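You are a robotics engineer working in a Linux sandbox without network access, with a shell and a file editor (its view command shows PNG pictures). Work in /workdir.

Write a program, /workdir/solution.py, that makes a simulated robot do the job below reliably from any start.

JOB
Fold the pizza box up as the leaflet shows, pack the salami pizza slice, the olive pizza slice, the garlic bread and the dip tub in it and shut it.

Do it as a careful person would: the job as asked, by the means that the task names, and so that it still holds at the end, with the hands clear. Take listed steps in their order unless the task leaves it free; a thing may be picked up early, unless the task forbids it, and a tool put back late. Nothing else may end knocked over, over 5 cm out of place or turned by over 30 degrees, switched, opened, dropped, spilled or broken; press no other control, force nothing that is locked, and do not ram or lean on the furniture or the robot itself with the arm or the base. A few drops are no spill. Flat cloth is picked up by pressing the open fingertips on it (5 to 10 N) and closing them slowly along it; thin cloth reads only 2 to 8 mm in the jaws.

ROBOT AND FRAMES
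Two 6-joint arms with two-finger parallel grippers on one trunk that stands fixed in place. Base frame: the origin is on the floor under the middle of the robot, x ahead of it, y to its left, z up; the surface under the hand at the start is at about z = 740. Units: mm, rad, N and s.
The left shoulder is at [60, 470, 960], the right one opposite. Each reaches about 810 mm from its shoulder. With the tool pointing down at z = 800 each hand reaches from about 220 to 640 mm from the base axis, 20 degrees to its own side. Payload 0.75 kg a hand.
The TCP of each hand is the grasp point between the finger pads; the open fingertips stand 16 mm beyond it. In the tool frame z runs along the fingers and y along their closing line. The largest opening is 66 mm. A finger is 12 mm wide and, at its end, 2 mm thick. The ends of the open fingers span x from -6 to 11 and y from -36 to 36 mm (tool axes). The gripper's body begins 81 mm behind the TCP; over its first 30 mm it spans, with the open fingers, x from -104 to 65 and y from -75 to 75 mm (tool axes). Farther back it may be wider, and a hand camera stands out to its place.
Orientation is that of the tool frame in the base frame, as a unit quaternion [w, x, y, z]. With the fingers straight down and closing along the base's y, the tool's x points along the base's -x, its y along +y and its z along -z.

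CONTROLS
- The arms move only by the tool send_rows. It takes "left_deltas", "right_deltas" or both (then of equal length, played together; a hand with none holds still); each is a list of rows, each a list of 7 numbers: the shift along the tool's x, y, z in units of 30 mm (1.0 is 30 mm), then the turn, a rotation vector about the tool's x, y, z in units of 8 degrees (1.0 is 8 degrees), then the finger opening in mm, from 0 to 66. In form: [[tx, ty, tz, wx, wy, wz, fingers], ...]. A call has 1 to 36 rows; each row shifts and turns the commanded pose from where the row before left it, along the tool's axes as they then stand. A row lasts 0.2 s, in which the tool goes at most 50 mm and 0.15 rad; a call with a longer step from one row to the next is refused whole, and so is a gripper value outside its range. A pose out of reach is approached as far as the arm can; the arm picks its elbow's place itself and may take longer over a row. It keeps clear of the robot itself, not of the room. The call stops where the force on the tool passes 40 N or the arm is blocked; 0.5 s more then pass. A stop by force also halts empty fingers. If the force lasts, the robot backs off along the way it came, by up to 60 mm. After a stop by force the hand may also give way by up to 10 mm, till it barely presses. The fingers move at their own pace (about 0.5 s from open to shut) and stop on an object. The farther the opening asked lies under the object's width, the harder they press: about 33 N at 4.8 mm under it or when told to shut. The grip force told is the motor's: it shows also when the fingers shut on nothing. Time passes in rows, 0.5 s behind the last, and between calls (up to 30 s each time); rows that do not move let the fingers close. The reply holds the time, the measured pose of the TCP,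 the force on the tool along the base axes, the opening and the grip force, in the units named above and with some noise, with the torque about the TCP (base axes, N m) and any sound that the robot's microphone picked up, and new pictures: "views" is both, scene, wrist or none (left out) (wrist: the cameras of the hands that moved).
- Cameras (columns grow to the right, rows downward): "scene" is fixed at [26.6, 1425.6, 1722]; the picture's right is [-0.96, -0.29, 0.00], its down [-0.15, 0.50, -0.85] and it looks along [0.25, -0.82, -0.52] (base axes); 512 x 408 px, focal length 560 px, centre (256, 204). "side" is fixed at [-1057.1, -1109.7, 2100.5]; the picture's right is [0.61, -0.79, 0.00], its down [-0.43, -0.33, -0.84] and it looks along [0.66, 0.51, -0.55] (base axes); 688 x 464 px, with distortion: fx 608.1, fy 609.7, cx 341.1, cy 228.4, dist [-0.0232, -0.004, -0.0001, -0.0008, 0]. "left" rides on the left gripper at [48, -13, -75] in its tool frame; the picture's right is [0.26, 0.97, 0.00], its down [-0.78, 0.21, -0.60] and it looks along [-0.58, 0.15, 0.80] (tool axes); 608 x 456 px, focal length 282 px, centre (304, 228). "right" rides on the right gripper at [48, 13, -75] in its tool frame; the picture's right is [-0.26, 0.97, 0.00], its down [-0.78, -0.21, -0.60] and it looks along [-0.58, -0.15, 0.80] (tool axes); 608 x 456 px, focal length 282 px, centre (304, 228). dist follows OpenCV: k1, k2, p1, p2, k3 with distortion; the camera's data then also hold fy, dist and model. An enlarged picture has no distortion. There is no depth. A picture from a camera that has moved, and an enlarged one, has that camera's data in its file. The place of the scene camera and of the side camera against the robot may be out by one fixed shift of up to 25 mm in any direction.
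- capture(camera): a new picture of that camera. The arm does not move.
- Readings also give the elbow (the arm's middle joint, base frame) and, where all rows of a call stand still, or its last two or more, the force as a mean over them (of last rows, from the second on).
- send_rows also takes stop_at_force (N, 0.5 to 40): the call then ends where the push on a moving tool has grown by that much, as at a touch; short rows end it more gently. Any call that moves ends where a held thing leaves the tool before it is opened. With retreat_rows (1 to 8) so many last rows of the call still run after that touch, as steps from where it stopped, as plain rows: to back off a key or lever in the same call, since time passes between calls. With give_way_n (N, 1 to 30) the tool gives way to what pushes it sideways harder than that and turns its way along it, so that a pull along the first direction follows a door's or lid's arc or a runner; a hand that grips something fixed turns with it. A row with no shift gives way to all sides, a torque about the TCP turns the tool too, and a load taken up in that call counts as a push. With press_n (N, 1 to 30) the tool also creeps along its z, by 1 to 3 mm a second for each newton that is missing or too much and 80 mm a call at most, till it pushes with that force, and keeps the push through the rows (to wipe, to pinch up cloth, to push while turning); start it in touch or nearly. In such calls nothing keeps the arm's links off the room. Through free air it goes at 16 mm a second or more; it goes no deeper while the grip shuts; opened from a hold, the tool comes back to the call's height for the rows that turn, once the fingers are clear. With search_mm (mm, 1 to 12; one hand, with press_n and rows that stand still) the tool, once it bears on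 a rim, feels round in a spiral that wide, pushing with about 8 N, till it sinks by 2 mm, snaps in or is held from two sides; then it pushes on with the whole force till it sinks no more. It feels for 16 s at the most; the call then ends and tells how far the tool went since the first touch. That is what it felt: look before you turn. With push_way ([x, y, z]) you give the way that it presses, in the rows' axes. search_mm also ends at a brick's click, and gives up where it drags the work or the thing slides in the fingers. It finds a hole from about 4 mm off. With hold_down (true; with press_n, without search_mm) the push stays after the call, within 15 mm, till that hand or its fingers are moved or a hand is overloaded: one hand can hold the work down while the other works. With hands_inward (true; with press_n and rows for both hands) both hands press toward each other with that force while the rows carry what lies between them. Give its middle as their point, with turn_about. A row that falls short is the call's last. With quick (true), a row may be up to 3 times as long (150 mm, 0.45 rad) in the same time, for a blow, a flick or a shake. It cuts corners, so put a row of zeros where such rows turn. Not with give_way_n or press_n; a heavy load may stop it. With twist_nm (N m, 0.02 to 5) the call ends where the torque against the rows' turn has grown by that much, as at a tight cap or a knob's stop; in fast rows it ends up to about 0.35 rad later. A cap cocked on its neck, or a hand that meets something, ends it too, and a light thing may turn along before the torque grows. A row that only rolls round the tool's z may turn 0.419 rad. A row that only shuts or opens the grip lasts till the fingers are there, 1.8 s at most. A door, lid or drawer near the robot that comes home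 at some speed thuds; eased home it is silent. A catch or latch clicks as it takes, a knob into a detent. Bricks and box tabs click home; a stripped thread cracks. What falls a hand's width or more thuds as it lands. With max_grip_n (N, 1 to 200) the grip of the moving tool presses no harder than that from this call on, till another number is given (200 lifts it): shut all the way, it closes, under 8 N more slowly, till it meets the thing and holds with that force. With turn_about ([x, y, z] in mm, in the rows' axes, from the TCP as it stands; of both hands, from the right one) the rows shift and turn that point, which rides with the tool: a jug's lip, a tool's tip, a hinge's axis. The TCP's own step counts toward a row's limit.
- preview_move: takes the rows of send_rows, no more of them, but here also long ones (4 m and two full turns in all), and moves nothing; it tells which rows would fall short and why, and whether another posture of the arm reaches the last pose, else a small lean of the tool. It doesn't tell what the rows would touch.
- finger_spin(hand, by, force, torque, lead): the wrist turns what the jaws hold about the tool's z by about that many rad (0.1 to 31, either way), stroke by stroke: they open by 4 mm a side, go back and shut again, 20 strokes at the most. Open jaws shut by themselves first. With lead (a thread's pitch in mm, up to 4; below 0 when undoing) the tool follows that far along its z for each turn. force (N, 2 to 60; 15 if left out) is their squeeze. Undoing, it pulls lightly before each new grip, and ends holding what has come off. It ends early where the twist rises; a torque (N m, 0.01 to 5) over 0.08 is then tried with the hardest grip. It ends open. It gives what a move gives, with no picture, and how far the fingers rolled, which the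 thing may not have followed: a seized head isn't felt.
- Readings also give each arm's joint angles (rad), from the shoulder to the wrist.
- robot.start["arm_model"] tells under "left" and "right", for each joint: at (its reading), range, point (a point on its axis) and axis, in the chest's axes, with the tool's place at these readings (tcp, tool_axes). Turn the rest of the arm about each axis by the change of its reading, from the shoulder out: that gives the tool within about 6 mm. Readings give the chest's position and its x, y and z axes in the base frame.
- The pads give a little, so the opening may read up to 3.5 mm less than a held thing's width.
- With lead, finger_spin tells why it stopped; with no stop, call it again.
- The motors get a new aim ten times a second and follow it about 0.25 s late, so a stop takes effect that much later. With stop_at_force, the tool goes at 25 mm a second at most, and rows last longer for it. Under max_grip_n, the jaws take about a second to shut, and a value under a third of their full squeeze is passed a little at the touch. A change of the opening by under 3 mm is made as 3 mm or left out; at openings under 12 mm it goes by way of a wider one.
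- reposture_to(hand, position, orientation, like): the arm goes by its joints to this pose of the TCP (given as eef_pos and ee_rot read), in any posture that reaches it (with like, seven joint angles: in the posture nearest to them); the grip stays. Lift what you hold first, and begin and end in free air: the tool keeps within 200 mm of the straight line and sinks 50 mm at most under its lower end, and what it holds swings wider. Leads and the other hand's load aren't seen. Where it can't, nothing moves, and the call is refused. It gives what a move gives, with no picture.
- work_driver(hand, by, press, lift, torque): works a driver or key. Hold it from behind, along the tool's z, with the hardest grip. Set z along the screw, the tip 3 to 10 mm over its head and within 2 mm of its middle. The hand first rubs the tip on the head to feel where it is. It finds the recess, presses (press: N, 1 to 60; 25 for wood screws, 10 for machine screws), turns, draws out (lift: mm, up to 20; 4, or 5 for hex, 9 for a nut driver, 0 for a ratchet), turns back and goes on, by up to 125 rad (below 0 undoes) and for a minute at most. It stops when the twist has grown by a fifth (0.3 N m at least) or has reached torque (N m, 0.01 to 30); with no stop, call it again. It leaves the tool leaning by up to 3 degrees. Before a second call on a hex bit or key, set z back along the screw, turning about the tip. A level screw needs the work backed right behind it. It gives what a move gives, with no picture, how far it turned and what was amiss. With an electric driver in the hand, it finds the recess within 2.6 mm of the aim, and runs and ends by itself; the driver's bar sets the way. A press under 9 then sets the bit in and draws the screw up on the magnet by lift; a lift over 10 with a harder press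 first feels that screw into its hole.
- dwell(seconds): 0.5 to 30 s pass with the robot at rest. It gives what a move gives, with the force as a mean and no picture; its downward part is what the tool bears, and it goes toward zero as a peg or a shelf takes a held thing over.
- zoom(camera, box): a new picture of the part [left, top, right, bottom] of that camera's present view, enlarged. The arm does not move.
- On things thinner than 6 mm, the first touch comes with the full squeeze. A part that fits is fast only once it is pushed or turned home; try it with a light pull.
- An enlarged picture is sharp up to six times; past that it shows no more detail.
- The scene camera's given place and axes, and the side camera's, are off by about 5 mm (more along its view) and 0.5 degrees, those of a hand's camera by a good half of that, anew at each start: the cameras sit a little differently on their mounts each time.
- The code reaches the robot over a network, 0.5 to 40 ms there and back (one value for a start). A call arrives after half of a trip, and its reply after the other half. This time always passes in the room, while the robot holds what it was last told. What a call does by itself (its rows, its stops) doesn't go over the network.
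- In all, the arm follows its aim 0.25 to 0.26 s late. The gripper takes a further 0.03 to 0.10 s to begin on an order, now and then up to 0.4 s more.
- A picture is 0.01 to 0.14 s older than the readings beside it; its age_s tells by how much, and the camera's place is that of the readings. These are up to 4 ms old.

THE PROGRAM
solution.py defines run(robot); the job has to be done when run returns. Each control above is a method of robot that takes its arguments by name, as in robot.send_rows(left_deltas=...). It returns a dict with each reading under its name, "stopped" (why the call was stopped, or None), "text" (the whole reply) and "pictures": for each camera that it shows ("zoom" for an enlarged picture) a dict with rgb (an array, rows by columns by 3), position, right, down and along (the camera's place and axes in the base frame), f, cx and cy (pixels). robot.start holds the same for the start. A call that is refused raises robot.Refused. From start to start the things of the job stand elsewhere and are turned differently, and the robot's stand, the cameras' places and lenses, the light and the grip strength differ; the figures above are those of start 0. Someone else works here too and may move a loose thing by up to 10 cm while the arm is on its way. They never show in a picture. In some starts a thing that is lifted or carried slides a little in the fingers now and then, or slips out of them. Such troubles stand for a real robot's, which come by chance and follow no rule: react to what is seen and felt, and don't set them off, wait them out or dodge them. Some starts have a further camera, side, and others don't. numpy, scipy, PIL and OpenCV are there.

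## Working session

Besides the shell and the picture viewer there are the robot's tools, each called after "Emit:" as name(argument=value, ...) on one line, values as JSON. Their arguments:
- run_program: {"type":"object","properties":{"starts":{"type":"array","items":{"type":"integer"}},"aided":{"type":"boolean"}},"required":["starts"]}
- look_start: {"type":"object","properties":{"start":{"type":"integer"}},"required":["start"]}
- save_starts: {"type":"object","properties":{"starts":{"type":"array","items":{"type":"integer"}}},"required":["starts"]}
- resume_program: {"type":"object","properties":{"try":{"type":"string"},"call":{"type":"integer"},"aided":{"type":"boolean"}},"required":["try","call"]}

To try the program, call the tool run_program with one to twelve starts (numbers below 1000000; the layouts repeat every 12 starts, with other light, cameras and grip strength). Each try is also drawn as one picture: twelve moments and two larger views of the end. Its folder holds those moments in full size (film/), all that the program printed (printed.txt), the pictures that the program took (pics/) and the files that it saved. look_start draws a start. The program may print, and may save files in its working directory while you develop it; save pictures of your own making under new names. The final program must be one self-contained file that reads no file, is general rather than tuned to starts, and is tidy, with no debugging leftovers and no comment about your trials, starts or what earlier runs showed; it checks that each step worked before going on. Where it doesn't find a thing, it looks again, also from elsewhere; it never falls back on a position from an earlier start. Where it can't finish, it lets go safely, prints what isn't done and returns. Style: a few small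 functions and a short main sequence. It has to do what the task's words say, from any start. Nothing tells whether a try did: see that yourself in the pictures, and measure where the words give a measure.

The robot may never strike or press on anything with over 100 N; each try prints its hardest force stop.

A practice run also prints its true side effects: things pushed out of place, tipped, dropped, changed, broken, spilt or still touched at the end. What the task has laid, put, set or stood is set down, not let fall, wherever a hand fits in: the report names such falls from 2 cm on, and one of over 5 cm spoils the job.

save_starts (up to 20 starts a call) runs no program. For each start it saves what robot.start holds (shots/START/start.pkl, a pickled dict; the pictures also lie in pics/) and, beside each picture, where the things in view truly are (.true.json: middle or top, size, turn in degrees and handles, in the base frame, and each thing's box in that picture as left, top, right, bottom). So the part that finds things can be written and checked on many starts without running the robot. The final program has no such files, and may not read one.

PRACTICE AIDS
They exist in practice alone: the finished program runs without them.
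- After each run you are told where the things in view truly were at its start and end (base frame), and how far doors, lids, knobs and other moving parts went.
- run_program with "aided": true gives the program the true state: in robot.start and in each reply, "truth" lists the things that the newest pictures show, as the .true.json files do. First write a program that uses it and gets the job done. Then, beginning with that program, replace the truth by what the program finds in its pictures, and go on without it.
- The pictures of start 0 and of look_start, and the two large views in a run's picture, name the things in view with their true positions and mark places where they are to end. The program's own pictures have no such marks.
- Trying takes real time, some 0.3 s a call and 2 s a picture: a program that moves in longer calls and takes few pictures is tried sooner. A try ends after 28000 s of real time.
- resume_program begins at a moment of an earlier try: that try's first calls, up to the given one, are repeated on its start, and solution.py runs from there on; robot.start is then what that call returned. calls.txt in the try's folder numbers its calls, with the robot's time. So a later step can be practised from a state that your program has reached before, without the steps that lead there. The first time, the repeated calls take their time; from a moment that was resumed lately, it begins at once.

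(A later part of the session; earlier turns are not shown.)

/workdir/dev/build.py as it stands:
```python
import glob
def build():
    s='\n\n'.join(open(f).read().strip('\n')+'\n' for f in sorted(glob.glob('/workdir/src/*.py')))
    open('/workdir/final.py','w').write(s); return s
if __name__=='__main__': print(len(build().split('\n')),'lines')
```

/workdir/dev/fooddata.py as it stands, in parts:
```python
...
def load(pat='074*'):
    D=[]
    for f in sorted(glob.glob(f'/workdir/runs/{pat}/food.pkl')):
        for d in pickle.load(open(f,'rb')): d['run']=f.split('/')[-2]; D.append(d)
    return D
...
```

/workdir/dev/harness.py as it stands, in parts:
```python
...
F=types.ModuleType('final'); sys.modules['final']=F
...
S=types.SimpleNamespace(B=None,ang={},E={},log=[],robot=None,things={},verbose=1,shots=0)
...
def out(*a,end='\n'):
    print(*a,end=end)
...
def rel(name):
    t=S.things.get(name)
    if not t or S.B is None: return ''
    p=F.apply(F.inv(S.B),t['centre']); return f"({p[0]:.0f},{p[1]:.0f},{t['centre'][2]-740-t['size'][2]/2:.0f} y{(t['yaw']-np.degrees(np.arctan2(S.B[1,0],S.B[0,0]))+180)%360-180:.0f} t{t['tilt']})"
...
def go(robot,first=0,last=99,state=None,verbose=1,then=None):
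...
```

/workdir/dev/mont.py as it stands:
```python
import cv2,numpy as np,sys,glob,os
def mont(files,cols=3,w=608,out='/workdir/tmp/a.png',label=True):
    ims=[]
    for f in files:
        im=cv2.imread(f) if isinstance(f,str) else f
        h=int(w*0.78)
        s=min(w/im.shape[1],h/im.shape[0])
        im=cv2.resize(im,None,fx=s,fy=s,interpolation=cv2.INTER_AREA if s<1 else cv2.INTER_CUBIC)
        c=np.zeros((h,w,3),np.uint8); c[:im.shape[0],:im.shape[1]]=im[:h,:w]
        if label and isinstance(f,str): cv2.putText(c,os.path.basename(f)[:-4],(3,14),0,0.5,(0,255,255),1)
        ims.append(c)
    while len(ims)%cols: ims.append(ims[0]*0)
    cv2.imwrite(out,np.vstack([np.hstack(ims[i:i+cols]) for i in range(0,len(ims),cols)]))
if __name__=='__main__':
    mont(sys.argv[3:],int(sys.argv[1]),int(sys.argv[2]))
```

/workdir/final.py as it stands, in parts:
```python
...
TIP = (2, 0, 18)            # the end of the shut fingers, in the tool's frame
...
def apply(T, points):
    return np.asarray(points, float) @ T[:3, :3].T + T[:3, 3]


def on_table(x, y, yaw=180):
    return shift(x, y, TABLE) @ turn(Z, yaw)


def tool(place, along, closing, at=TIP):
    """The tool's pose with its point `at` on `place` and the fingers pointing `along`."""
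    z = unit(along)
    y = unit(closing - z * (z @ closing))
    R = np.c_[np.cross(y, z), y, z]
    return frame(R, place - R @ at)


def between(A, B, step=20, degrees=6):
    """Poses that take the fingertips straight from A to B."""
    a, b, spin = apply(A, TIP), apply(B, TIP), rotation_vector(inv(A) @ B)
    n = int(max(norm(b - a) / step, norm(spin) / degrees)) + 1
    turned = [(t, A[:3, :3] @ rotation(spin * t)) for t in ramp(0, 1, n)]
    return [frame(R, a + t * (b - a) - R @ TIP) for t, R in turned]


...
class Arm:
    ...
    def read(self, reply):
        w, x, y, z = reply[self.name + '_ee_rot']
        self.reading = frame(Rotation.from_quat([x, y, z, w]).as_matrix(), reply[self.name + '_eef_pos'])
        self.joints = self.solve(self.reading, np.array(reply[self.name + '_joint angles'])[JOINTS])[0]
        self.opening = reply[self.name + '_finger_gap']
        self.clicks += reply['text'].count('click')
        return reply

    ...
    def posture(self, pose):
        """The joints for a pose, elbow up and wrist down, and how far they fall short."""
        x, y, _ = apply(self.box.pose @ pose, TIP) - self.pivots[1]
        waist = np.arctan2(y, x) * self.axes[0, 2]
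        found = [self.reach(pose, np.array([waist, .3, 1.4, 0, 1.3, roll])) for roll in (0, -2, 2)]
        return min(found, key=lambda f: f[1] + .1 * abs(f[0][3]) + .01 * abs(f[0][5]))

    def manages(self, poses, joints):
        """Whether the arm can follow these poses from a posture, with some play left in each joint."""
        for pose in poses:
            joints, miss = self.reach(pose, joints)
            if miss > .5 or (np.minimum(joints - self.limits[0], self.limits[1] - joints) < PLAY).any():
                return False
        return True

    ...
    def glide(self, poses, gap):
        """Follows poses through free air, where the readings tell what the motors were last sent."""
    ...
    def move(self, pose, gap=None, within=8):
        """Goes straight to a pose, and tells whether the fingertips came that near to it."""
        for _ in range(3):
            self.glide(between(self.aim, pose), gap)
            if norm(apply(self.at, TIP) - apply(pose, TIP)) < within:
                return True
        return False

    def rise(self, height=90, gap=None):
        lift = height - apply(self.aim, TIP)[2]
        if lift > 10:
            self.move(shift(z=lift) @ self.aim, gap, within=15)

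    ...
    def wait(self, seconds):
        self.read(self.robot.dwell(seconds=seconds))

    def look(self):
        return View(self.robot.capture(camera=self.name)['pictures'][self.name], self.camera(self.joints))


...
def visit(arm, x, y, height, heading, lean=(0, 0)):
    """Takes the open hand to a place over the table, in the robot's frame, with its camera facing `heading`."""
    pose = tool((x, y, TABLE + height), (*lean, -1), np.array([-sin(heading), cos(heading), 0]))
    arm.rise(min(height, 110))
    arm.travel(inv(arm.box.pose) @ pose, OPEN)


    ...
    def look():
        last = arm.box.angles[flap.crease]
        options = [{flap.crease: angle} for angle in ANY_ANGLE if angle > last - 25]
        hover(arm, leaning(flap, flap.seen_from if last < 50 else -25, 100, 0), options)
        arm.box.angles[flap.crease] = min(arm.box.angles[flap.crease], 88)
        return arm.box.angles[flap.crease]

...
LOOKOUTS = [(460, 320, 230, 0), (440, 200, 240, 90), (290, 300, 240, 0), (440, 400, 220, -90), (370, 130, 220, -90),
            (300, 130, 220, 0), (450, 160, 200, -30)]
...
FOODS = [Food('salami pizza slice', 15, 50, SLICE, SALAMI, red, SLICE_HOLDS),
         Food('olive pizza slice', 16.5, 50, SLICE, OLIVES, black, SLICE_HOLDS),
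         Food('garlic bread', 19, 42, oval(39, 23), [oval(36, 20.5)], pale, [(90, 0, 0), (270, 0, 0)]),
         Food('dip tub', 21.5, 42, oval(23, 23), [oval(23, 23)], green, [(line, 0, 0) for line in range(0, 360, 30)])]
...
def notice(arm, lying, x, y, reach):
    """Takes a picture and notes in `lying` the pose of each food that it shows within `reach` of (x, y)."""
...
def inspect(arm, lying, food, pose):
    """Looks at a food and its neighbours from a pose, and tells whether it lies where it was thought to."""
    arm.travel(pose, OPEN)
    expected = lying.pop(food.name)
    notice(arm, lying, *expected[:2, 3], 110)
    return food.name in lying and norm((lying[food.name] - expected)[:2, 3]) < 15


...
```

```bash
cd /workdir; ls runs | tail -30; ls dev
```

```text
065_start11
066_start0
066_start6
066_start9
067_start0
068_start0
069_start0
070_start0
071_start0
072_start0
073_start0
074_start13
074_start16
074_start18
074_start19
074_start21
074_start22
075_start0
076_start13
077_start13
078_start13
079_start13
079_start21
079_start3
080_start18
080_start19
080_start20
080_start23
081_start18
081_start20
__pycache__
an1.py
an2.py
an3.py
an4.py
arms.py
base0.py
build.py
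cands.py
coll.py
dbg.py
exp.py
fooddata.py
fooddata2.py
foodtest.py
harness.py
kin.py
model.py
mont.py
pic.py
plantest.py
proxy.py
refit.py
steps.py
top.py
```

```bash
cd /workdir; ls runs/081_start20 runs/081_start20/pics | head -60; cat runs/081_start20/printed.txt; cat runs/081_start18/printed.txt; cat dev/pic.py
```

```text
runs/081_start20:
calls.txt
film
film.png
final_used.py
log.pkl
pics
printed.txt
s0.pkl
solution.py

runs/081_start20/pics:
000_left.json
000_left.png
000_right.json
000_right.png
000_scene.json
000_scene.png
000_side.json
000_side.png
002_right.json
002_right.png
011_right.json
011_right.png
020_right.json
020_right.png
029_right.json
029_right.png
032_right.json
032_right.png
034_right.json
034_right.png
037_right.json
037_right.png
039_right.json
039_right.png
042_right.json
042_right.png
045_right.json
045_right.png
049_left.json
049_left.png
051_left.json
051_left.png
054_left.json
054_left.png
056_left.json
056_left.png
059_left.json
059_left.png
063_left.json
063_left.png
066_left.json
066_left.png
068_left.json
068_left.png
091_left.json
091_left.png
100_left.json
100_left.png
[e6,-4,0] 
== s0 @47 (357,-155,179) 
[85+12 -229,-235 ] [84+12 -229,-235 ] 
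 -12 0 None 1.4,-0.6,-4.3 1.6,-0.4,-0.9 P -1.0,-0.5,-0.5 P -1.3,-0.3,-0.7 G -2.1,1.3,5.8 -1.5,0.4,2.4 -0.4,-0.2,-0.2 | 53.6/0 48.1/10 47.1/2 46.5/2 46.5/2 46.5/1 -0.3,0.0,-0.2 UP 42.9/2 (-226,-237,21 y-179 t15) [85+12 -233,-256 (-233,-252,12 y-178 t0)] [84+12 -234,-256 ] 
 -12 0 -1 -0.6,-0.8,0.0 G 0.4,2.0,3.3 -2.0,0.3,1.5 -0.3,-0.5,0.8 | 54.1/1 43.9/1 35.6/6 1.4,-0.6,0.7 [86+12 -233,-271 (-232,-267,12 y-176 t0)] [86+12 -233,-270 ] 
 -24 0 None -0.3,-1.3,0.1 -1.0,1.2,1.8 P -0.6,0.7,0.1 P -0.8,0.8,-0.0 G 1.1,-1.6,0.3 1.1,-1.6,0.0 -0.7,1.6,0.9 | 53.3/0 41.1/3 1.3,0.5,-0.2 [87+12 -232,-280 ] [85+12 -232,-280 ] 
 -24 0 0 0.4,-0.3,-0.4 G -1.4,-0.4,0.3 -1.7,0.0,0.3 -1.4,0.8,2.1 | 54.3/0 46.3/2 44.2/2 43.9/2 43.9/2 43.9/2 -3.6,2.8,1.8  >>124 ['stopped in row 4 (left hand): the held thing left the tool; the comman'] UP 0.0/13 (-224,-283,12 y-176 t0) [75+12 -226,-294 (-225,-283,12 y-178 t0)] [79+12 -225,-288 ] 
 -36 0 None -1.1,0.2,1.9 -3.9,2.0,6.3 P -3.8,1.1,1.1 P -4.3,1.2,1.0 G -0.6,-0.7,3.2 1.5,-1.4,-0.1 2.0,-1.5,0.0 | 52.8/2 39.8/2 -1.7,0.4,-0.2 [43+0 none (-226,-299,14 y-178 t24)] 172s
[e-0,-6,2] [e-0,-6,2] 
== s0 @63 (337,-155,178) 
[82+12 -201,-228 ] [80+12 -200,-228 ] 
 -12 0 None -1.0,-0.2,0.8 0.3,-0.6,-0.0 P 1.0,-0.2,0.7 P 0.8,-0.1,0.7 G 0.4,0.3,2.3 -1.1,0.6,-0.0 0.8,-1.4,-0.6 | 52.5/4 48.5/1 48.4/2 48.4/2 48.4/2 48.4/2 -1.4,-0.7,3.3 UP 48.4/2 (-197,-225,25 y160 t1) [82+12 -200,-225 ] [84+12 -200,-226 ] 
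 -12 0 -1 -0.5,0.3,1.4 G -0.0,-0.1,1.6 -0.9,0.4,1.1 -0.7,0.4,1.1 | 50.6/1 41.0/1 -0.8,0.8,1.2 [85+12 -203,-238 ] [84+12 -203,-238 ] 
 -24 0 None 0.3,-0.9,-0.2 -2.8,-0.2,5.9 P -5.3,0.5,1.8 P -5.4,0.7,1.7 G 1.7,-1.4,2.4 2.0,-1.2,-0.7 1.5,-0.8,-0.9 | 54.0/0 48.8/11 47.5/3 47.5/3 47.5/3 47.5/4 -1.0,-0.9,-0.7 UP 47.3/2 (-199,-235,26 y161 t1) [86+12 -199,-227 ] [84+12 -199,-228 ] 
 -24 0 0 -0.2,0.6,-0.8 G 0.5,-0.6,1.6 -2.5,1.0,1.0 -2.7,1.0,1.0 | 55.8/0 47.7/3 45.0/1 43.8/3 43.7/4 43.7/3 -3.1,2.6,1.8 UP 43.7/3 (-196,-227,23 y155 t1) [80+12 -201,-231 ] [81+12 -202,-232 ] 
 -36 0 None 2.2,0.4,-2.6 -1.4,2.2,1.4 P -2.6,2.1,1.9 P -2.9,2.1,1.9 G 1.6,-1.4,0.1 0.1,-0.4,-0.2 -0.3,-0.1,-0.1 | 53.8/7 49.4/4 49.0/3 48.9/3 49.0/2 49.0/2 -0.4,0.3,-0.4  >>178 ['stopped in row 4 (left hand): the held thing left the tool; the comman'] UP 0.0/25 (-200,-265,11 y174 t0) [83+12 -202,-269 (-200,-265,12 y175 t0)] [84+12 -202,-269 ] 
 -24 0 3 0.4,-1.0,0.1 G -0.5,1.3,-1.2 -3.5,2.0,-1.4 -2.0,1.3,-1.0 | 53.2/0 49.0/1 47.5/3 47.3/3 47.3/3 47.5/3 1.3,-0.4,-0.6 UP 47.3/2 (-198,-263,27 y174 t1) 226s
"""pic.py RUN cols width call... : montage of the hand pictures taken at or just before these calls"""
import sys,glob,os,subprocess
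run,cols,w,*calls=sys.argv[1:]
d=f'/workdir/runs/{run}'
caps=[int(l.split()[0]) for l in open(d+'/calls.txt') if l.split()[-1]=='capture']
pics=sorted((f for f in glob.glob(d+'/pics/*.png') if not os.path.basename(f).startswith('000')),key=lambda f:int(os.path.basename(f).split('_')[0]))
caps=caps[-len(pics):] if len(pics)<=len(caps) else caps; pics=pics[-len(caps):]
m=dict(zip(caps,pics)); fs=[]
for c in calls:
    if '-' in c: a,b=map(int,c.split('-')); fs+=[m[k] for k in caps if a<=k<=b]
    else: fs.append(m[max(k for k in caps if k<=int(c))])
print([os.path.basename(f) for f in fs])
subprocess.run(['python3','/workdir/dev/mont.py',cols,w,*fs])
```

```bash
cd /workdir; for r in 078_start13 079_start13 079_start21 079_start3 080_start18 080_start20 080_start23; do echo "== $r"; cat runs/$r/printed.txt | cut -c1-260; done
```

```text
== 078_start13

== s0 @26 (384,-146,176) 
seek@32 0.64 [0.76 -28,-436 y-7 (-26,-435,12 y-6 t0)] 
 oli (0, 31, 14, 90, 0, 0) 4 [29.3 24.1 23.3] z 24.1 27.9/0.1 15.2/3.2 12.2/3.1 12.2/3.4 (-24,-431,11 y-7 t0) UP 0.0/0.0 (-22,-435,12 y-8 t0) 0.0/0.0 (-22,-435,12 y-8 t0) DOWN (-27,-450,9 y-9 t0) [0.71 -26,-453 y-9 (-24,-451,11 y-9 t0)] [0.71 -26,-453 y-9 (-24
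 oli (0, 31, 14, 90, 0, 0) 6 [28.9 29.6 23.6] z 23.5 28.1/0.0 15.6/3.1 12.7/4.7 12.7/4.2 (-20,-447,9 y-10 t0) UP 0.0/25.8 (-17,-451,11 y-11 t0) 0.0/25.7 (-17,-451,11 y-11 t0) DOWN (-21,-452,9 y-11 t0) [0.66 -24,-453 y-12 (-21,-452,9 y-11 t0)] seek@98 0.89 [0.9
 gar (0, 0, 4, 90, 0, 0) 4 [27.5 27.7 27.8] z 35.2 54.0/0.1 36.0/0.1 17.9/0.1 0.0/0.1 (-116,-420,12 y92 t0) UP 0.0/0.0 (-116,-420,12 y92 t0) 0.0/0.0 (-116,-420,12 y92 t0) DOWN (-117,-421,12 y92 t0) [0.94 -120,-421 y92 (-117,-421,12 y92 t0)] seek@131 0.52 [0.76
 dip (0, 0, 4, 0, 0, 0) 4 [19.  13.8 10.6] z 14.3 53.6/0.1 41.9/4.2 41.7/3.8 41.7/3.4 (-171,-444,12 y89 t0) UP 41.7/3.9 (-165,-443,27 y89 t2) 41.7/3.4 (-166,-442,31 y89 t2) DOWN (-169,-444,12 y89 t0) [0.71 -170,-445 y-73 (-168,-444,12 y89 t0)] seek@168 0.69 [0
 sal (0, 31, 14, 90, 0, 0) 4 [29.9 24.1 23.4] z 25.7 24.8/0.5 15.1/2.7 15.1/3.0 15.1/3.1 (70,-427,10 y179 t0) UP 0.0/16.1 (71,-428,12 y179 t0) 0.0/16.3 (71,-428,12 y179 t0) DOWN (70,-444,9 y179 t0) [0.83 68,-448 y179 (71,-445,11 y179 t0)] [0.84 69,-448 y179 (7
 sal (0, 4, 3, 0, 20, 0) 4 [19.4 12.3 12. ] z 13.6 55.1/2.5 51.0/1.4 50.6/2.3 50.6/2.5 (70,-444,12 y179 t0) UP 50.6/2.9 (70,-444,50 y179 t0) 50.6/2.4 (68,-442,53 y179 t1) DOWN (71,-444,11 y179 t0) [0.84 69,-447 y179 (71,-444,11 y179 t0)] [0.89 69,-445 y179 (71
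 sal (0, 4, 3, 0, -20, 0) 4 [18.3 13.2 13.1] z 15.0 57.5/4.0 53.3/4.7 52.0/3.3 52.1/4.0 (72,-444,11 y179 t0) UP 51.9/2.3 (72,-444,52 y179 t0) 51.9/3.1 (70,-444,54 y179 t1) DOWN (72,-447,11 y-179 t0) [0.88 69,-448 y-179 (72,-447,11 y-179 t0)] 364s
== 079_start13

== s0 @26 (384,-146,176) 
seek@28 0.69 
 sal 20 0 180 [ 3.9 -1. ] z 0.1 58/2 54/2 54/2 54/2 UP 54/2 (69,-422,58 y179 t0) 54/2 (66,-421,60 y179 t0) 
 sal 20 0 0 [-1.7 -1.7] z 0.8 55/4 53/1 52/2 52/2 UP 52/2 (70,-421,55 y180 t0) 52/2 (66,-419,58 y-179 t1) 
 sal 10 0 180 [-1.5 -1.6] z 0.3 53/6 50/11 49/2 49/2 UP 49/2 (70,-424,55 y-179 t1) 49/2 (68,-421,57 y180 t0) 
 sal 10 0 0 [-1.8 -2. ] z 0.8 55/3 46/1 36/7 
 sal 0 0 180 [-1.5 -1.9] z -0.0 55/2 51/2 51/2 51/2 UP 51/1 (76,-443,56 y177 t0) 51/2 (76,-443,57 y177 t0) 
 sal 0 0 0 [-1.7 -1.8] z 0.4 54/0 50/0 49/3 48/3 UP 48/2 (76,-442,56 y177 t0) 48/2 (75,-443,58 y177 t0) 
 sal -10 0 180 [-1.8 -2. ] z -0.4 55/4 51/3 48/1 48/3 UP 48/3 (78,-445,57 y173 t0) 48/3 (79,-445,58 y173 t0) seek@203 0.55 [0.38 none (-26,-435,12 y-6 t0)] seek@212 0.56 
 oli 20 0 0 [-1.7 -1.8] z -0.2 56/2 52/2 52/2 52/2 UP 52/2 (-26,-436,55 y-6 t0) 52/2 (-28,-435,59 y-7 t0) 
 oli 10 0 180 [-1.3 -1.4] z -0.6 55/2 52/11 49/3 49/4 UP 49/4 (-24,-435,56 y-7 t0) 49/3 (-24,-435,59 y-7 t0) 
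 oli 10 0 0 [-1.7 -1.8] z 0.5 56/4 52/5 51/3 51/3 UP 51/3 (-23,-435,56 y-8 t0) 51/2 (-24,-433,57 y-8 t0) 
 oli 0 0 180 [-1.8 -1.8] z -1.5 54/0 50/12 47/0 46/4 UP 46/4 (-27,-435,51 y-8 t0) 46/4 (-28,-434,54 y-8 t0) 
 oli 0 0 0 [4.1 1.6] z -0.7 54/4 51/9 48/8 48/3 UP 48/4 (-26,-435,54 y-8 t0) 48/4 (-27,-434,57 y-8 t0) 
 oli -10 0 180 [-1.6 -1.8] z -1.4 55/2 51/11 49/3 49/4 UP 49/4 (-26,-437,57 y-8 t0) 49/3 (-26,-437,59 y-8 t0) 454s
== 079_start21
[e-5,4,2] 
== s0 @33 (385,-107,141) 
seek@35 0.64 
 sal 28 0 180 [ 2.3 -1.4] z -2.2 57/4 54/4 53/3 52/2 UP 51/3 (232,-446,52 y76 t0) 51/2 (231,-444,56 y76 t0) 
 sal 28 0 0 [-2.7 -2.8] z 1.1 56/4 52/3 51/2 51/2 UP 50/3 (234,-446,56 y77 t1) 50/2 (230,-446,59 y77 t1) 
 sal -28 0 180 [-2.2 -2.3] z -1.7 52/0 48/2 47/3 46/3  >>102 ['stopped in row 4 (left hand): the held thing left the tool; the comman'] UP 22/0 (232,-446,12 y77 t0) 0/0 (232,-446,12 y77 t0) 
 sal -28 0 0 [-0.8 -1.3] z -0.0 51/0 47/2 45/2 44/2  >>127 ['stopped in row 4 (left hand): the held thing left the tool; the comman'] UP 23/0 (232,-441,12 y79 t0) 0/8 (232,-441,12 y79 t0) 
 sal 20 7 180 [-1.9 -2.1] z 1.0 54/3 51/4 49/2 48/2  >>151 ['stopped in row 5 (left hand): the held thing left the tool; the comman'] UP 18/0 (230,-438,12 y83 t0) 0/0 (230,-438,12 y83 t0) 
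 sal 20 7 0 [-2.6 -3.1] z -1.2 56/4 52/3 50/3 50/3 UP 50/2 (227,-438,54 y86 t1)  >>177 ['stopped in row 5 (left hand): the held thing left the tool; the comman'] 0/16 (263,-423,12 y93 t0) 
 sal 20 -7 180 [2.3 2. ] z -0.4 48/0 34/0 seek@204 0.57 
 oli 28 0 180 [-0.6 -0.7] z -0.3 56/4 53/4 52/3 52/2 UP 52/2 (238,-344,52 y-107 t1) 51/3 (236,-345,55 y-107 t1) 
 oli 28 0 0 [-1.  -2.1] z -0.3 56/3 48/5 43/3 38/2 
 oli -28 0 180 [-1.5 -1.9] z -1.3 52/2 51/3 50/3 50/2 UP 49/3 (256,-348,55 y-103 t1) 48/3 (256,-348,58 y-103 t1) 
 oli -28 0 0 [7.1 2.2] z 0.3 51/0 46/6 45/3 44/2  >>297 ['stopped in row 4 (left hand): the held thing left the tool; the comman'] UP 17/0 (258,-343,11 y-103 t0) 0/2 (258,-343,11 y-103 t0) 
 oli 20 7 180 [ 1.4 -1.7] z -1.8 57/3 54/3 53/2 52/3 UP 52/2 (256,-340,53 y-100 t1) 52/3 (255,-342,57 y-100 t1) 
 oli 20 7 0 [2.5 1.1] z -0.8 55/1 51/1 50/3 48/3 UP 32/0 (259,-339,11 y-97 t0) 0/8 (259,-339,11 y-97 t0) 
 oli 20 -7 0 [-1.9 -2.1] z -1.8 57/4 55/4 53/2 53/3 UP 52/2 (261,-334,55 y-98 t0) 52/2 (260,-335,58 y-98 t0) 447s
== 079_start3

== s0 @26 (381,-133,175) 
seek@30 0.67 
 sal 15 0 180 [-1.2 -1.4] z -0.2 54/4 52/2 51/2 50/3 UP 50/2 (70,-566,58 y134 t0) 50/2 (68,-567,57 y135 t0) 
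 sal 15 0 0 [-1.7 -2. ] z -0.1 57/4 54/2 53/2 53/2 UP 53/2 (70,-566,56 y133 t0) 53/2 (67,-565,55 y133 t0) 
 sal -15 0 180 [-1.9 -2.1] z -0.8 52/5 50/2 49/2 48/2 UP 48/3 (73,-568,57 y133 t1) 48/2 (72,-568,55 y133 t0) 
 sal -15 0 0 [-1.4 -1.6] z 0.3 52/4 49/2 48/2 48/3 UP 48/3 (77,-566,55 y133 t0) 48/2 (76,-567,54 y133 t1) 
 sal 0 7 180 [-1.4 -2.1] z -0.7 54/0 50/2 49/2 48/3 UP 48/2 (75,-567,57 y133 t0) 48/2 (74,-570,60 y133 t0) 
 sal 0 7 0 [-1.5 -1.6] z 0.9 54/0 51/7 50/3 50/2 UP 50/2 (76,-567,57 y133 t0) 50/2 (75,-569,57 y133 t1) 
 sal 0 0 180 [-1.9 -2.2] z -1.3 54/1 51/2 50/3 50/3 UP 50/2 (78,-568,58 y135 t0) 50/2 (76,-568,59 y135 t0) seek@205 0.70 
 oli 15 0 180 [-0.5 -0.8] z -1.1 57/6 54/2 54/2 54/3 UP 54/2 (-8,-508,56 y-51 t0) 54/2 (-9,-508,58 y-51 t0) 
 oli 15 0 0 [-1.7 -1.9] z 0.1 58/4 56/2 55/3 55/2 UP 54/2 (-13,-507,57 y-52 t0) 54/3 (-14,-508,58 y-52 t0) 
 oli -15 0 180 [-1.8 -1.9] z -0.5 54/4 52/1 51/2 50/2 UP 50/2 (-12,-510,56 y-52 t1) 50/2 (-14,-510,58 y-52 t1) 
 oli -15 0 0 [-0.9 -1.1] z -0.7 53/0 50/8 49/2 48/4 UP 48/3 (-10,-512,54 y-52 t0) 48/3 (-12,-512,56 y-52 t0) 
 oli 0 7 180 [-1.3 -1.4] z -1.1 52/4 49/2 48/2 48/2 UP 48/1 (-12,-511,56 y-52 t0) 47/3 (-14,-511,57 y-53 t0) 
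 oli 0 7 0 [-1.5 -1.7] z -1.4 56/4 54/4 53/4 52/2 UP 52/3 (-12,-513,57 y-53 t0) 52/2 (-14,-513,59 y-53 t0) 
 oli 0 0 180 [-1.6 -1.7] z 0.0 55/3 52/8 50/2 50/2 UP 50/3 (-13,-515,56 y-51 t0) 50/2 (-15,-514,57 y-51 t0) 474s
== 080_start18
[e0,-6,2] 
== s0 @56 (346,-157,180) 
[87+12 -296,-209 ] [88+12 -296,-208 ] bring False g27 (-296,-208,12 y-11 t0) 
sal@74 l180 p0 r9 to(40,-39 y90) False g27/1 [85+12 -285,-209 ] [86+12 -285,-209 ] [88+12 -285,-209 ] 
sal@87 l-179 p-12 r6 to(41,-31 y-105) False g66/0 [86+12 -287,-209 ] [86+12 -287,-209 ] [87+12 -287,-209 ] 
sal@103 l-179 p-12 r6 to(41,-31 y-105) False g42/4 [87+12 -284,-207 ] [86+12 -284,-207 ] [87+12 -284,-207 ] 
sal@122 l-179 p-12 r3 to(41,-31 y-105) True g44/4 , shift(z=10) @ arm.aim)
    ~~~~~~~^^^^^^^^^^^^^^^^^^^^^^^^^^^^^^^^^^^^^^^^^
  File "/workdir/dev/harness.py", line 38, in g
    r=f(*a,**k); after(r,*a,**k); return r
                 ~~~~~^^^^^^^^^^
  File "/workdir/dev/harness.py", line 95, in after_inspect
    out("[%.0f%+.0f"%tuple(100*np.array(S.spots[food.name])),'none' if p is None else f'{q[0,3]:.0f},{q[1,3]:.0f}',rel(food.name)*(not r or abs(q[:2,3]).max()<100 or S.verbose>1)+']',end=' ')
                                                                                                                   ~~~~~~~~~~~~~~^^~~~~~~~~~~~~~~~~~~~~~~~~~~~~~~~~~~~~~~~~~~~~~~~
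TypeError: can't multiply sequence by non-int of type 'numpy.bool'

293s
== 080_start20
[e7,-4,0] 
== s0 @47 (358,-156,179) 
[89+12 -325,-250 ] [90+12 -325,-249 ] 
sal@62 l-178 p-24 r5 to(41,-31 y-105) False g66/0 [90+12 -326,-250 ] [89+12 -326,-249 ] [91+12 -326,-250 ] 
sal@73 l-178 p-24 r5 to(41,-31 y-105) False g66/0 [90+12 -326,-249 ] [90+12 -326,-249 ] [91+12 -326,-249 ] 
sal@90 l-178 p-24 r5 to(41,-31 y-105) False g34/2 [88+12 -321,-228 (-319,-231,12 y13 t0)] [78+2 -324,-223 ] [91+12 -322,-229 ] 
sal@104 l-179 p-28 r3 to(41,-31 y-105) False g66/0 [90+12 -322,-229 ] [76+2 -324,-223 ] [91+12 -322,-229 ] 
sal@121 l-179 p-28 r3 to(41,-31 y-105) False g33/3 [89+12 -321,-207 (-319,-209,12 y19 t0)] [79+2 -324,-202 ] [90+12 -321,-207 ] 
sal@138 l-179 p-24 r3 to(33,-39 y-165) False g32/2 [65+2 -325,-157 (-323,-171,11 y22 t17)] NOPLAN sal [86+12 -205,-230 (-206,-227,12 y179 t0)] [86+12 -206,-231 ] [86+12 -206,-231 ] 
oli@162 l180 p-12 r0 to(33,-39 y-165) False g47/4 [86+12 -209,-232 ] [86+12 -209,-232 ] [85+12 -209,-232 ] 
oli@176 l180 p-12 r0 to(33,-39 y-165) False g41/3 [84+12 -211,-242 ] [82+12 -212,-242 ] [82+12 -211,-242 ] 
oli@190 l180 p-12 r0 to(33,-39 y-165) False g66/0 [81+12 -212,-242 ] [83+12 -212,-241 ] [86+12 -212,-241 ] 
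oli@205 l180 p-12 r0 to(33,-39 y-165) False g42/2 [86+12 -211,-245 ] [85+12 -212,-245 ] [84+12 -212,-245 ] 
oli@227 l180 p-12 r0 to(33,-39 y-165) False g43/0 [85+12 -215,-252 ] [86+12 -215,-252 ] [87+12 -215,-252 ] 
oli@242 l180 p-12 r0 to(33,-39 y-165) False g40/10 [84+12 -215,-257 ] [82+12 -215,-258 ] [85+12 -215,-257 ] 
oli@265 l180 p-12 r0 to(33,-39 y-165) False g44/0 [83+12 -216,-262 ] [84+12 -216,-263 ] [85+12 -216,-263 ] 
oli@280 l180 p-12 r0 to(33,-39 y-165) False g41/1 [87+12 -218,-276 ] [85+12 -217,-276 ] [85+12 -218,-276 ] 
oli@300 l180 p-12 r0 to(33,-39 y-165) True g45/3 , shift(z=10) @ arm.aim)
    ~~~~~~~^^^^^^^^^^^^^^^^^^^^^^^^^^^^^^^^^^^^^^^^^
  File "/workdir/dev/harness.py", line 38, in g
    r=f(*a,**k); after(r,*a,**k); return r
                 ~~~~~^^^^^^^^^^
  File "/workdir/dev/harness.py", line 95, in after_inspect
    out("[%.0f%+.0f"%tuple(100*np.array(S.spots[food.name])),'none' if p is None else f'{q[0,3]:.0f},{q[1,3]:.0f}',rel(food.name)*(not r or abs(q[:2,3]).max()<100 or S.verbose>1)+']',end=' ')
                                                                                                                   ~~~~~~~~~~~~~~^^~~~~~~~~~~~~~~~~~~~~~~~~~~~~~~~~~~~~~~~~~~~~~~~
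TypeError: can't multiply sequence by non-int of type 'numpy.bool'

529s
== 080_start23
[e-7,-2,0] 
== s0 @40 (344,-159,179) 
[87+12 -338,-252 ] [89+12 -338,-251 ] 
sal@54 l-178 p-24 r5 to(33,-39 y-165) False g66/0 [88+12 -338,-251 ] [89+12 -338,-251 ] [89+12 -338,-251 ] 
sal@75 l-178 p-24 r5 to(33,-39 y-165) True g47/2 bring False g0 (-329,-260,12 y25 t0) [0+0 none (-329,-260,12 y25 t0)] [88+12 -334,-259 ] [87+12 -333,-259 ] 
sal@103 l180 p-24 r0 to(41,-31 y-105) False g66/0 [88+12 -334,-260 ] [88+12 -334,-260 ] [87+12 -334,-260 ] 
sal@122 l180 p-24 r0 to(41,-31 y-105) True g46/2 , shift(z=10) @ arm.aim)
    ~~~~~~~^^^^^^^^^^^^^^^^^^^^^^^^^^^^^^^^^^^^^^^^^
  File "/workdir/dev/harness.py", line 38, in g
    r=f(*a,**k); after(r,*a,**k); return r
                 ~~~~~^^^^^^^^^^
  File "/workdir/dev/harness.py", line 95, in after_inspect
    out("[%.0f%+.0f"%tuple(100*np.array(S.spots[food.name])),'none' if p is None else f'{q[0,3]:.0f},{q[1,3]:.0f}',rel(food.name)*(not r or abs(q[:2,3]).max()<100 or S.verbose>1)+']',end=' ')
                                                                                                                   ~~~~~~~~~~~~~~^^~~~~~~~~~~~~~~~~~~~~~~~~~~~~~~~~~~~~~~~~~~~~~~~
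TypeError: can't multiply sequence by non-int of type 'numpy.bool'

356s
```

```bash
cd /workdir; python3 dev/pic.py 081_start20 2 760 50-75
```

```text
['066_left.png', '068_left.png', '091_left.png']
```

View /workdir/tmp/a.png

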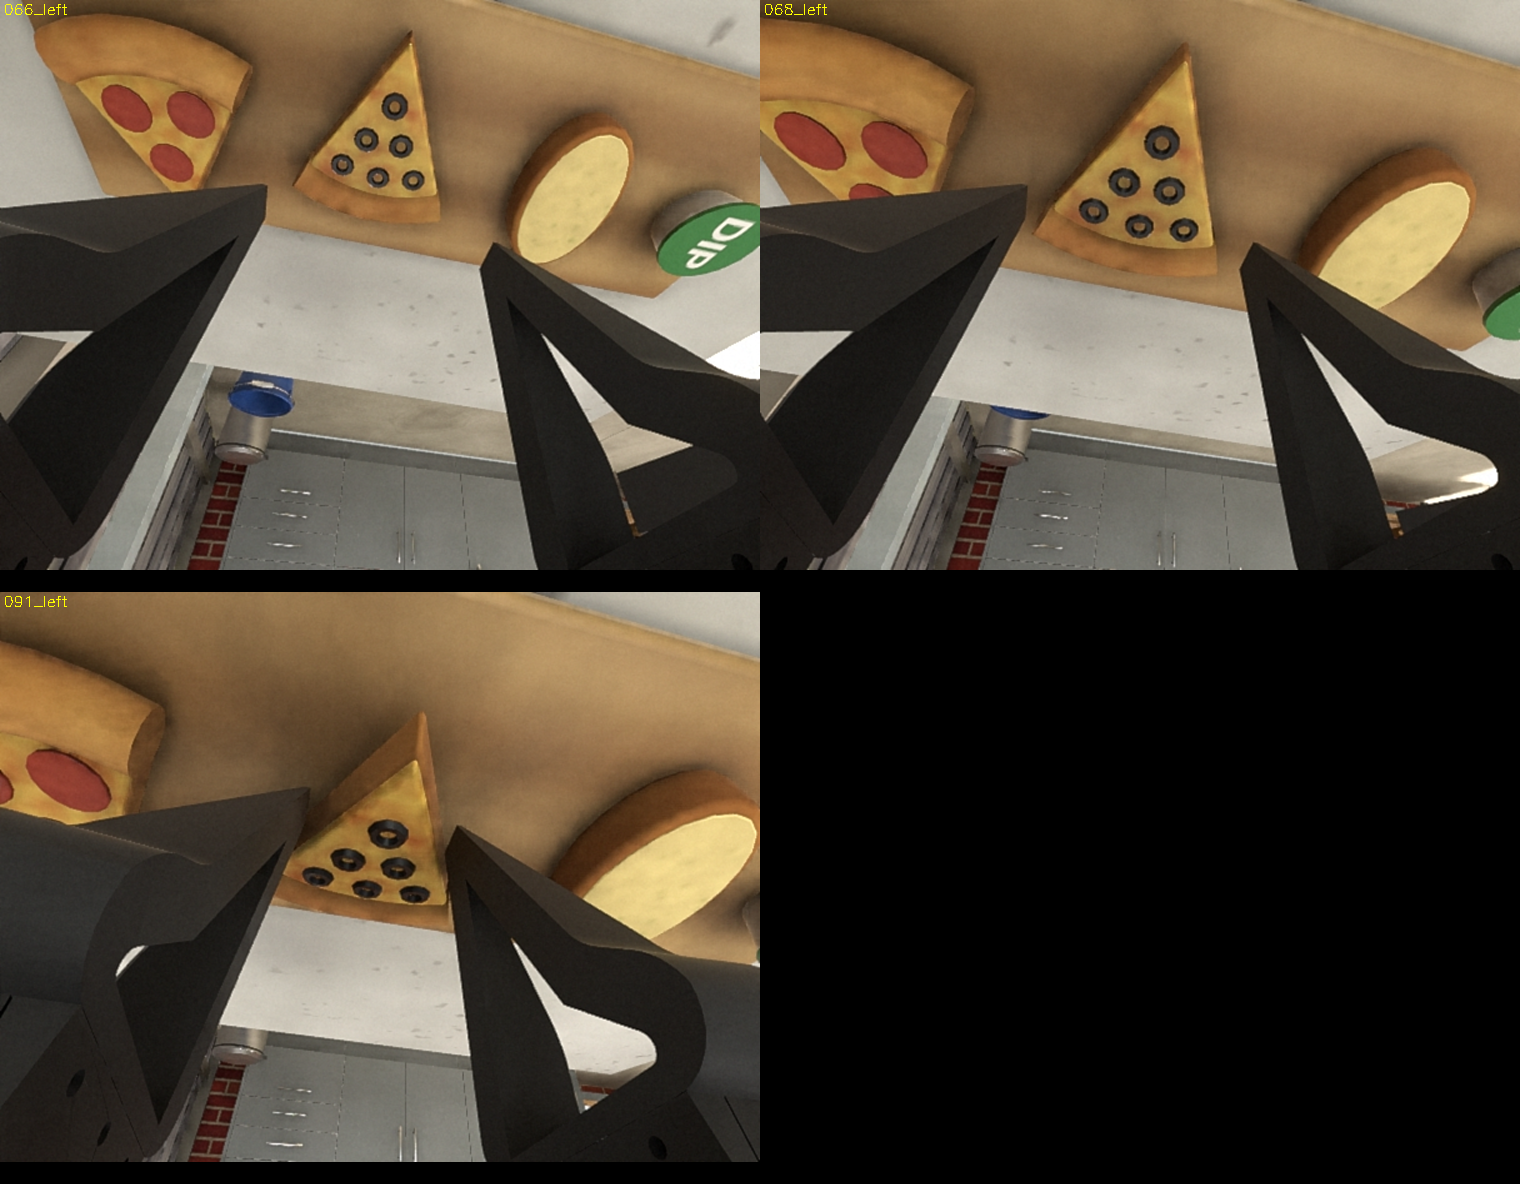

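```bash
cd /workdir; python3 - <<'E'
import json,glob
f=sorted(glob.glob('shots/*/pics/*left*.true.json')+glob.glob('pics/*left*.true.json')+glob.glob('shots/*/*.true.json'))[:1]
print(f)
for p in glob.glob('**/*scene*.true.json',recursive=True)[:1]:
    d=json.load(open(p)); d=d if isinstance(d,list) else d.get('things',d)
    for t in d:
        if 'pizza box' not in t['name']: print(t)
E
cat > solution.py <<'E'
import sys; sys.path.insert(0,'/workdir/dev')
from harness import *
import harness
from numpy.linalg import inv
def gf(a): return f"{a.opening:.1f}/{S.robot.last['left_grip_force']:.0f}"
def mk(s,beta,way,pitch,span=66):
    sin,cos,Z=F.sin,F.cos,F.Z
    d=np.array([s*sin(28),cos(28),0]); n=np.array([-s*cos(28),sin(28),0])
    c=n*cos(beta)+d*sin(beta); w=n*sin(beta)-d*cos(beta)
    a=np.sqrt(82**2-(span*cos(beta))**2)-span*sin(beta)
    mid=np.array([0,-42,0])+a*d+span/2*c
    along=-Z*cos(pitch)+w*sin(pitch)
    T=F.tool(mid,along,c,(-6 if way<0 else 7,0,18))
    if (T[:3,0]@w)*way<0: T=F.tool(mid,along,-c,(-6 if way<0 else 7,0,18))
    return T,w
def then(left,right):
    a=left; sh,tu,Z,X,Y,TIP=F.shift,F.turn,F.Z,F.X,F.Y,F.TIP
    left.box.pose=F.on_table(345,30); S.B=S.E['left']@left.box.pose; harness.boxframe=lambda r,B:B
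    lying={}; F.visit(a,*F.LOOKOUTS[0]); F.notice(a,lying,470,210,290)
    def err(pose): return ','.join(f'{x:.0f}' for x in F.apply(a.at,TIP)-F.apply(pose,TIP))
    for k,cfgs in ((1,[(1,20,-1,15),(-1,20,-1,15),(1,20,1,15),(-1,20,1,15),(1,20,-1,0),(-1,20,-1,0),(1,14,-1,15),(-1,26,-1,15)]),):
        food=F.FOODS[k]; home=None
        for s,beta,way,pitch in cfgs:
            grip,w=mk(s,beta,way,pitch); grip=sh(z=3)@grip; back=sh(*-12*w)@grip
            a.rise(80)
            if food.name not in lying: return
            st=inv(a.box.pose)@lying[food.name]
            j,miss=a.posture(sh(z=70)@st@back)
            out('\n',s,beta,way,pitch,end=' ')
            if miss>.5 or not a.manages([sh(z=70)@st@back,st@grip],j): out('unreach',end=''); continue
            for h in (70,35):
                if food.name not in lying: return
                F.inspect(a,lying,food,sh(z=h)@inv(a.box.pose)@lying[food.name]@back)
            st=inv(a.box.pose)@lying[food.name]
            if home is None: home=st
            a.move(sh(z=24)@st@back,within=1.5)
            a.glide(F.between(a.aim,st@back,6),66); a.move(st@back,within=2); out(err(st@back),end=' ')
            pose=st@sh(*4*w)@grip
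            a.glide(F.between(a.aim,pose,4),66); a.move(pose,within=2); out(err(pose),rel(food.name),end=' ')
            a.grip(0,4); out('|',gf(a),end=' ')
            for _ in range(3):
                a.wait(.7); out(gf(a),end=' ')
                if a.opening<50: break
            if a.opening>=50:
                a.glide(F.between(pose,sh(z=18)@pose,6),0); a.wait(3); a.look(); out('UP',gf(a),rel(food.name),end=' ')
                if a.opening>45:
                    a.move(sh(z=18)@home@grip); a.move(sh(z=1)@home@grip,within=2); lying[food.name]=a.box.pose@home; st=home
            a.grip(66); a.move(st@back)
def run(robot): go(robot,0,0,None,verbose=1,then=then)
E
python3 - <<'E'
import re
p='/workdir/dev/harness.py'; s=open(p).read()
s=s.replace('''    out("[%.0f%+.0f"%tuple(100*np.array(S.spots[food.name])),''','''    if S.verbose<2 and r and abs(q[:2,3]).max()>100 and S.spots[food.name][0]>.7: return
    out("[%.0f%+.0f"%tuple(100*np.array(S.spots[food.name])),''')
open(p,'w').write(s)
E
```

```text
['shots/0/pics/000_left.true.json']
{'name': 'salami pizza slice', 'centre': [364.0, 436.0, 762.0], 'size': [77.0, 82.0, 20.0], 'yaw': -51.0, 'tilt': 0, 'foot_top_z': [752.0, 772.0], 'box': [180, 169, 196, 181]}
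{'name': 'olive pizza slice', 'centre': [434.0, 370.0, 762.0], 'size': [77.0, 82.0, 20.0], 'yaw': 124.0, 'tilt': 0, 'foot_top_z': [752.0, 772.0], 'box': [197, 170, 213, 182]}
{'name': 'garlic bread', 'centre': [480.0, 291.0, 761.0], 'size': [78.0, 46.0, 18.0], 'yaw': -138.0, 'tilt': 0, 'foot_top_z': [752.0, 770.0], 'box': [221, 173, 231, 186]}
{'name': 'dip tub', 'centre': [526.0, 228.0, 763.0], 'size': [46.0, 46.0, 22.0], 'yaw': -144.0, 'tilt': 0, 'foot_top_z': [752.0, 773.0]}
{'name': 'pizza board', 'centre': [443.0, 342.0, 746.0], 'size': [125.0, 350.0, 12.0], 'yaw': -144.0, 'tilt': 0, 'foot_top_z': [740.0, 752.0], 'box': [172, 167, 246, 194]}
```

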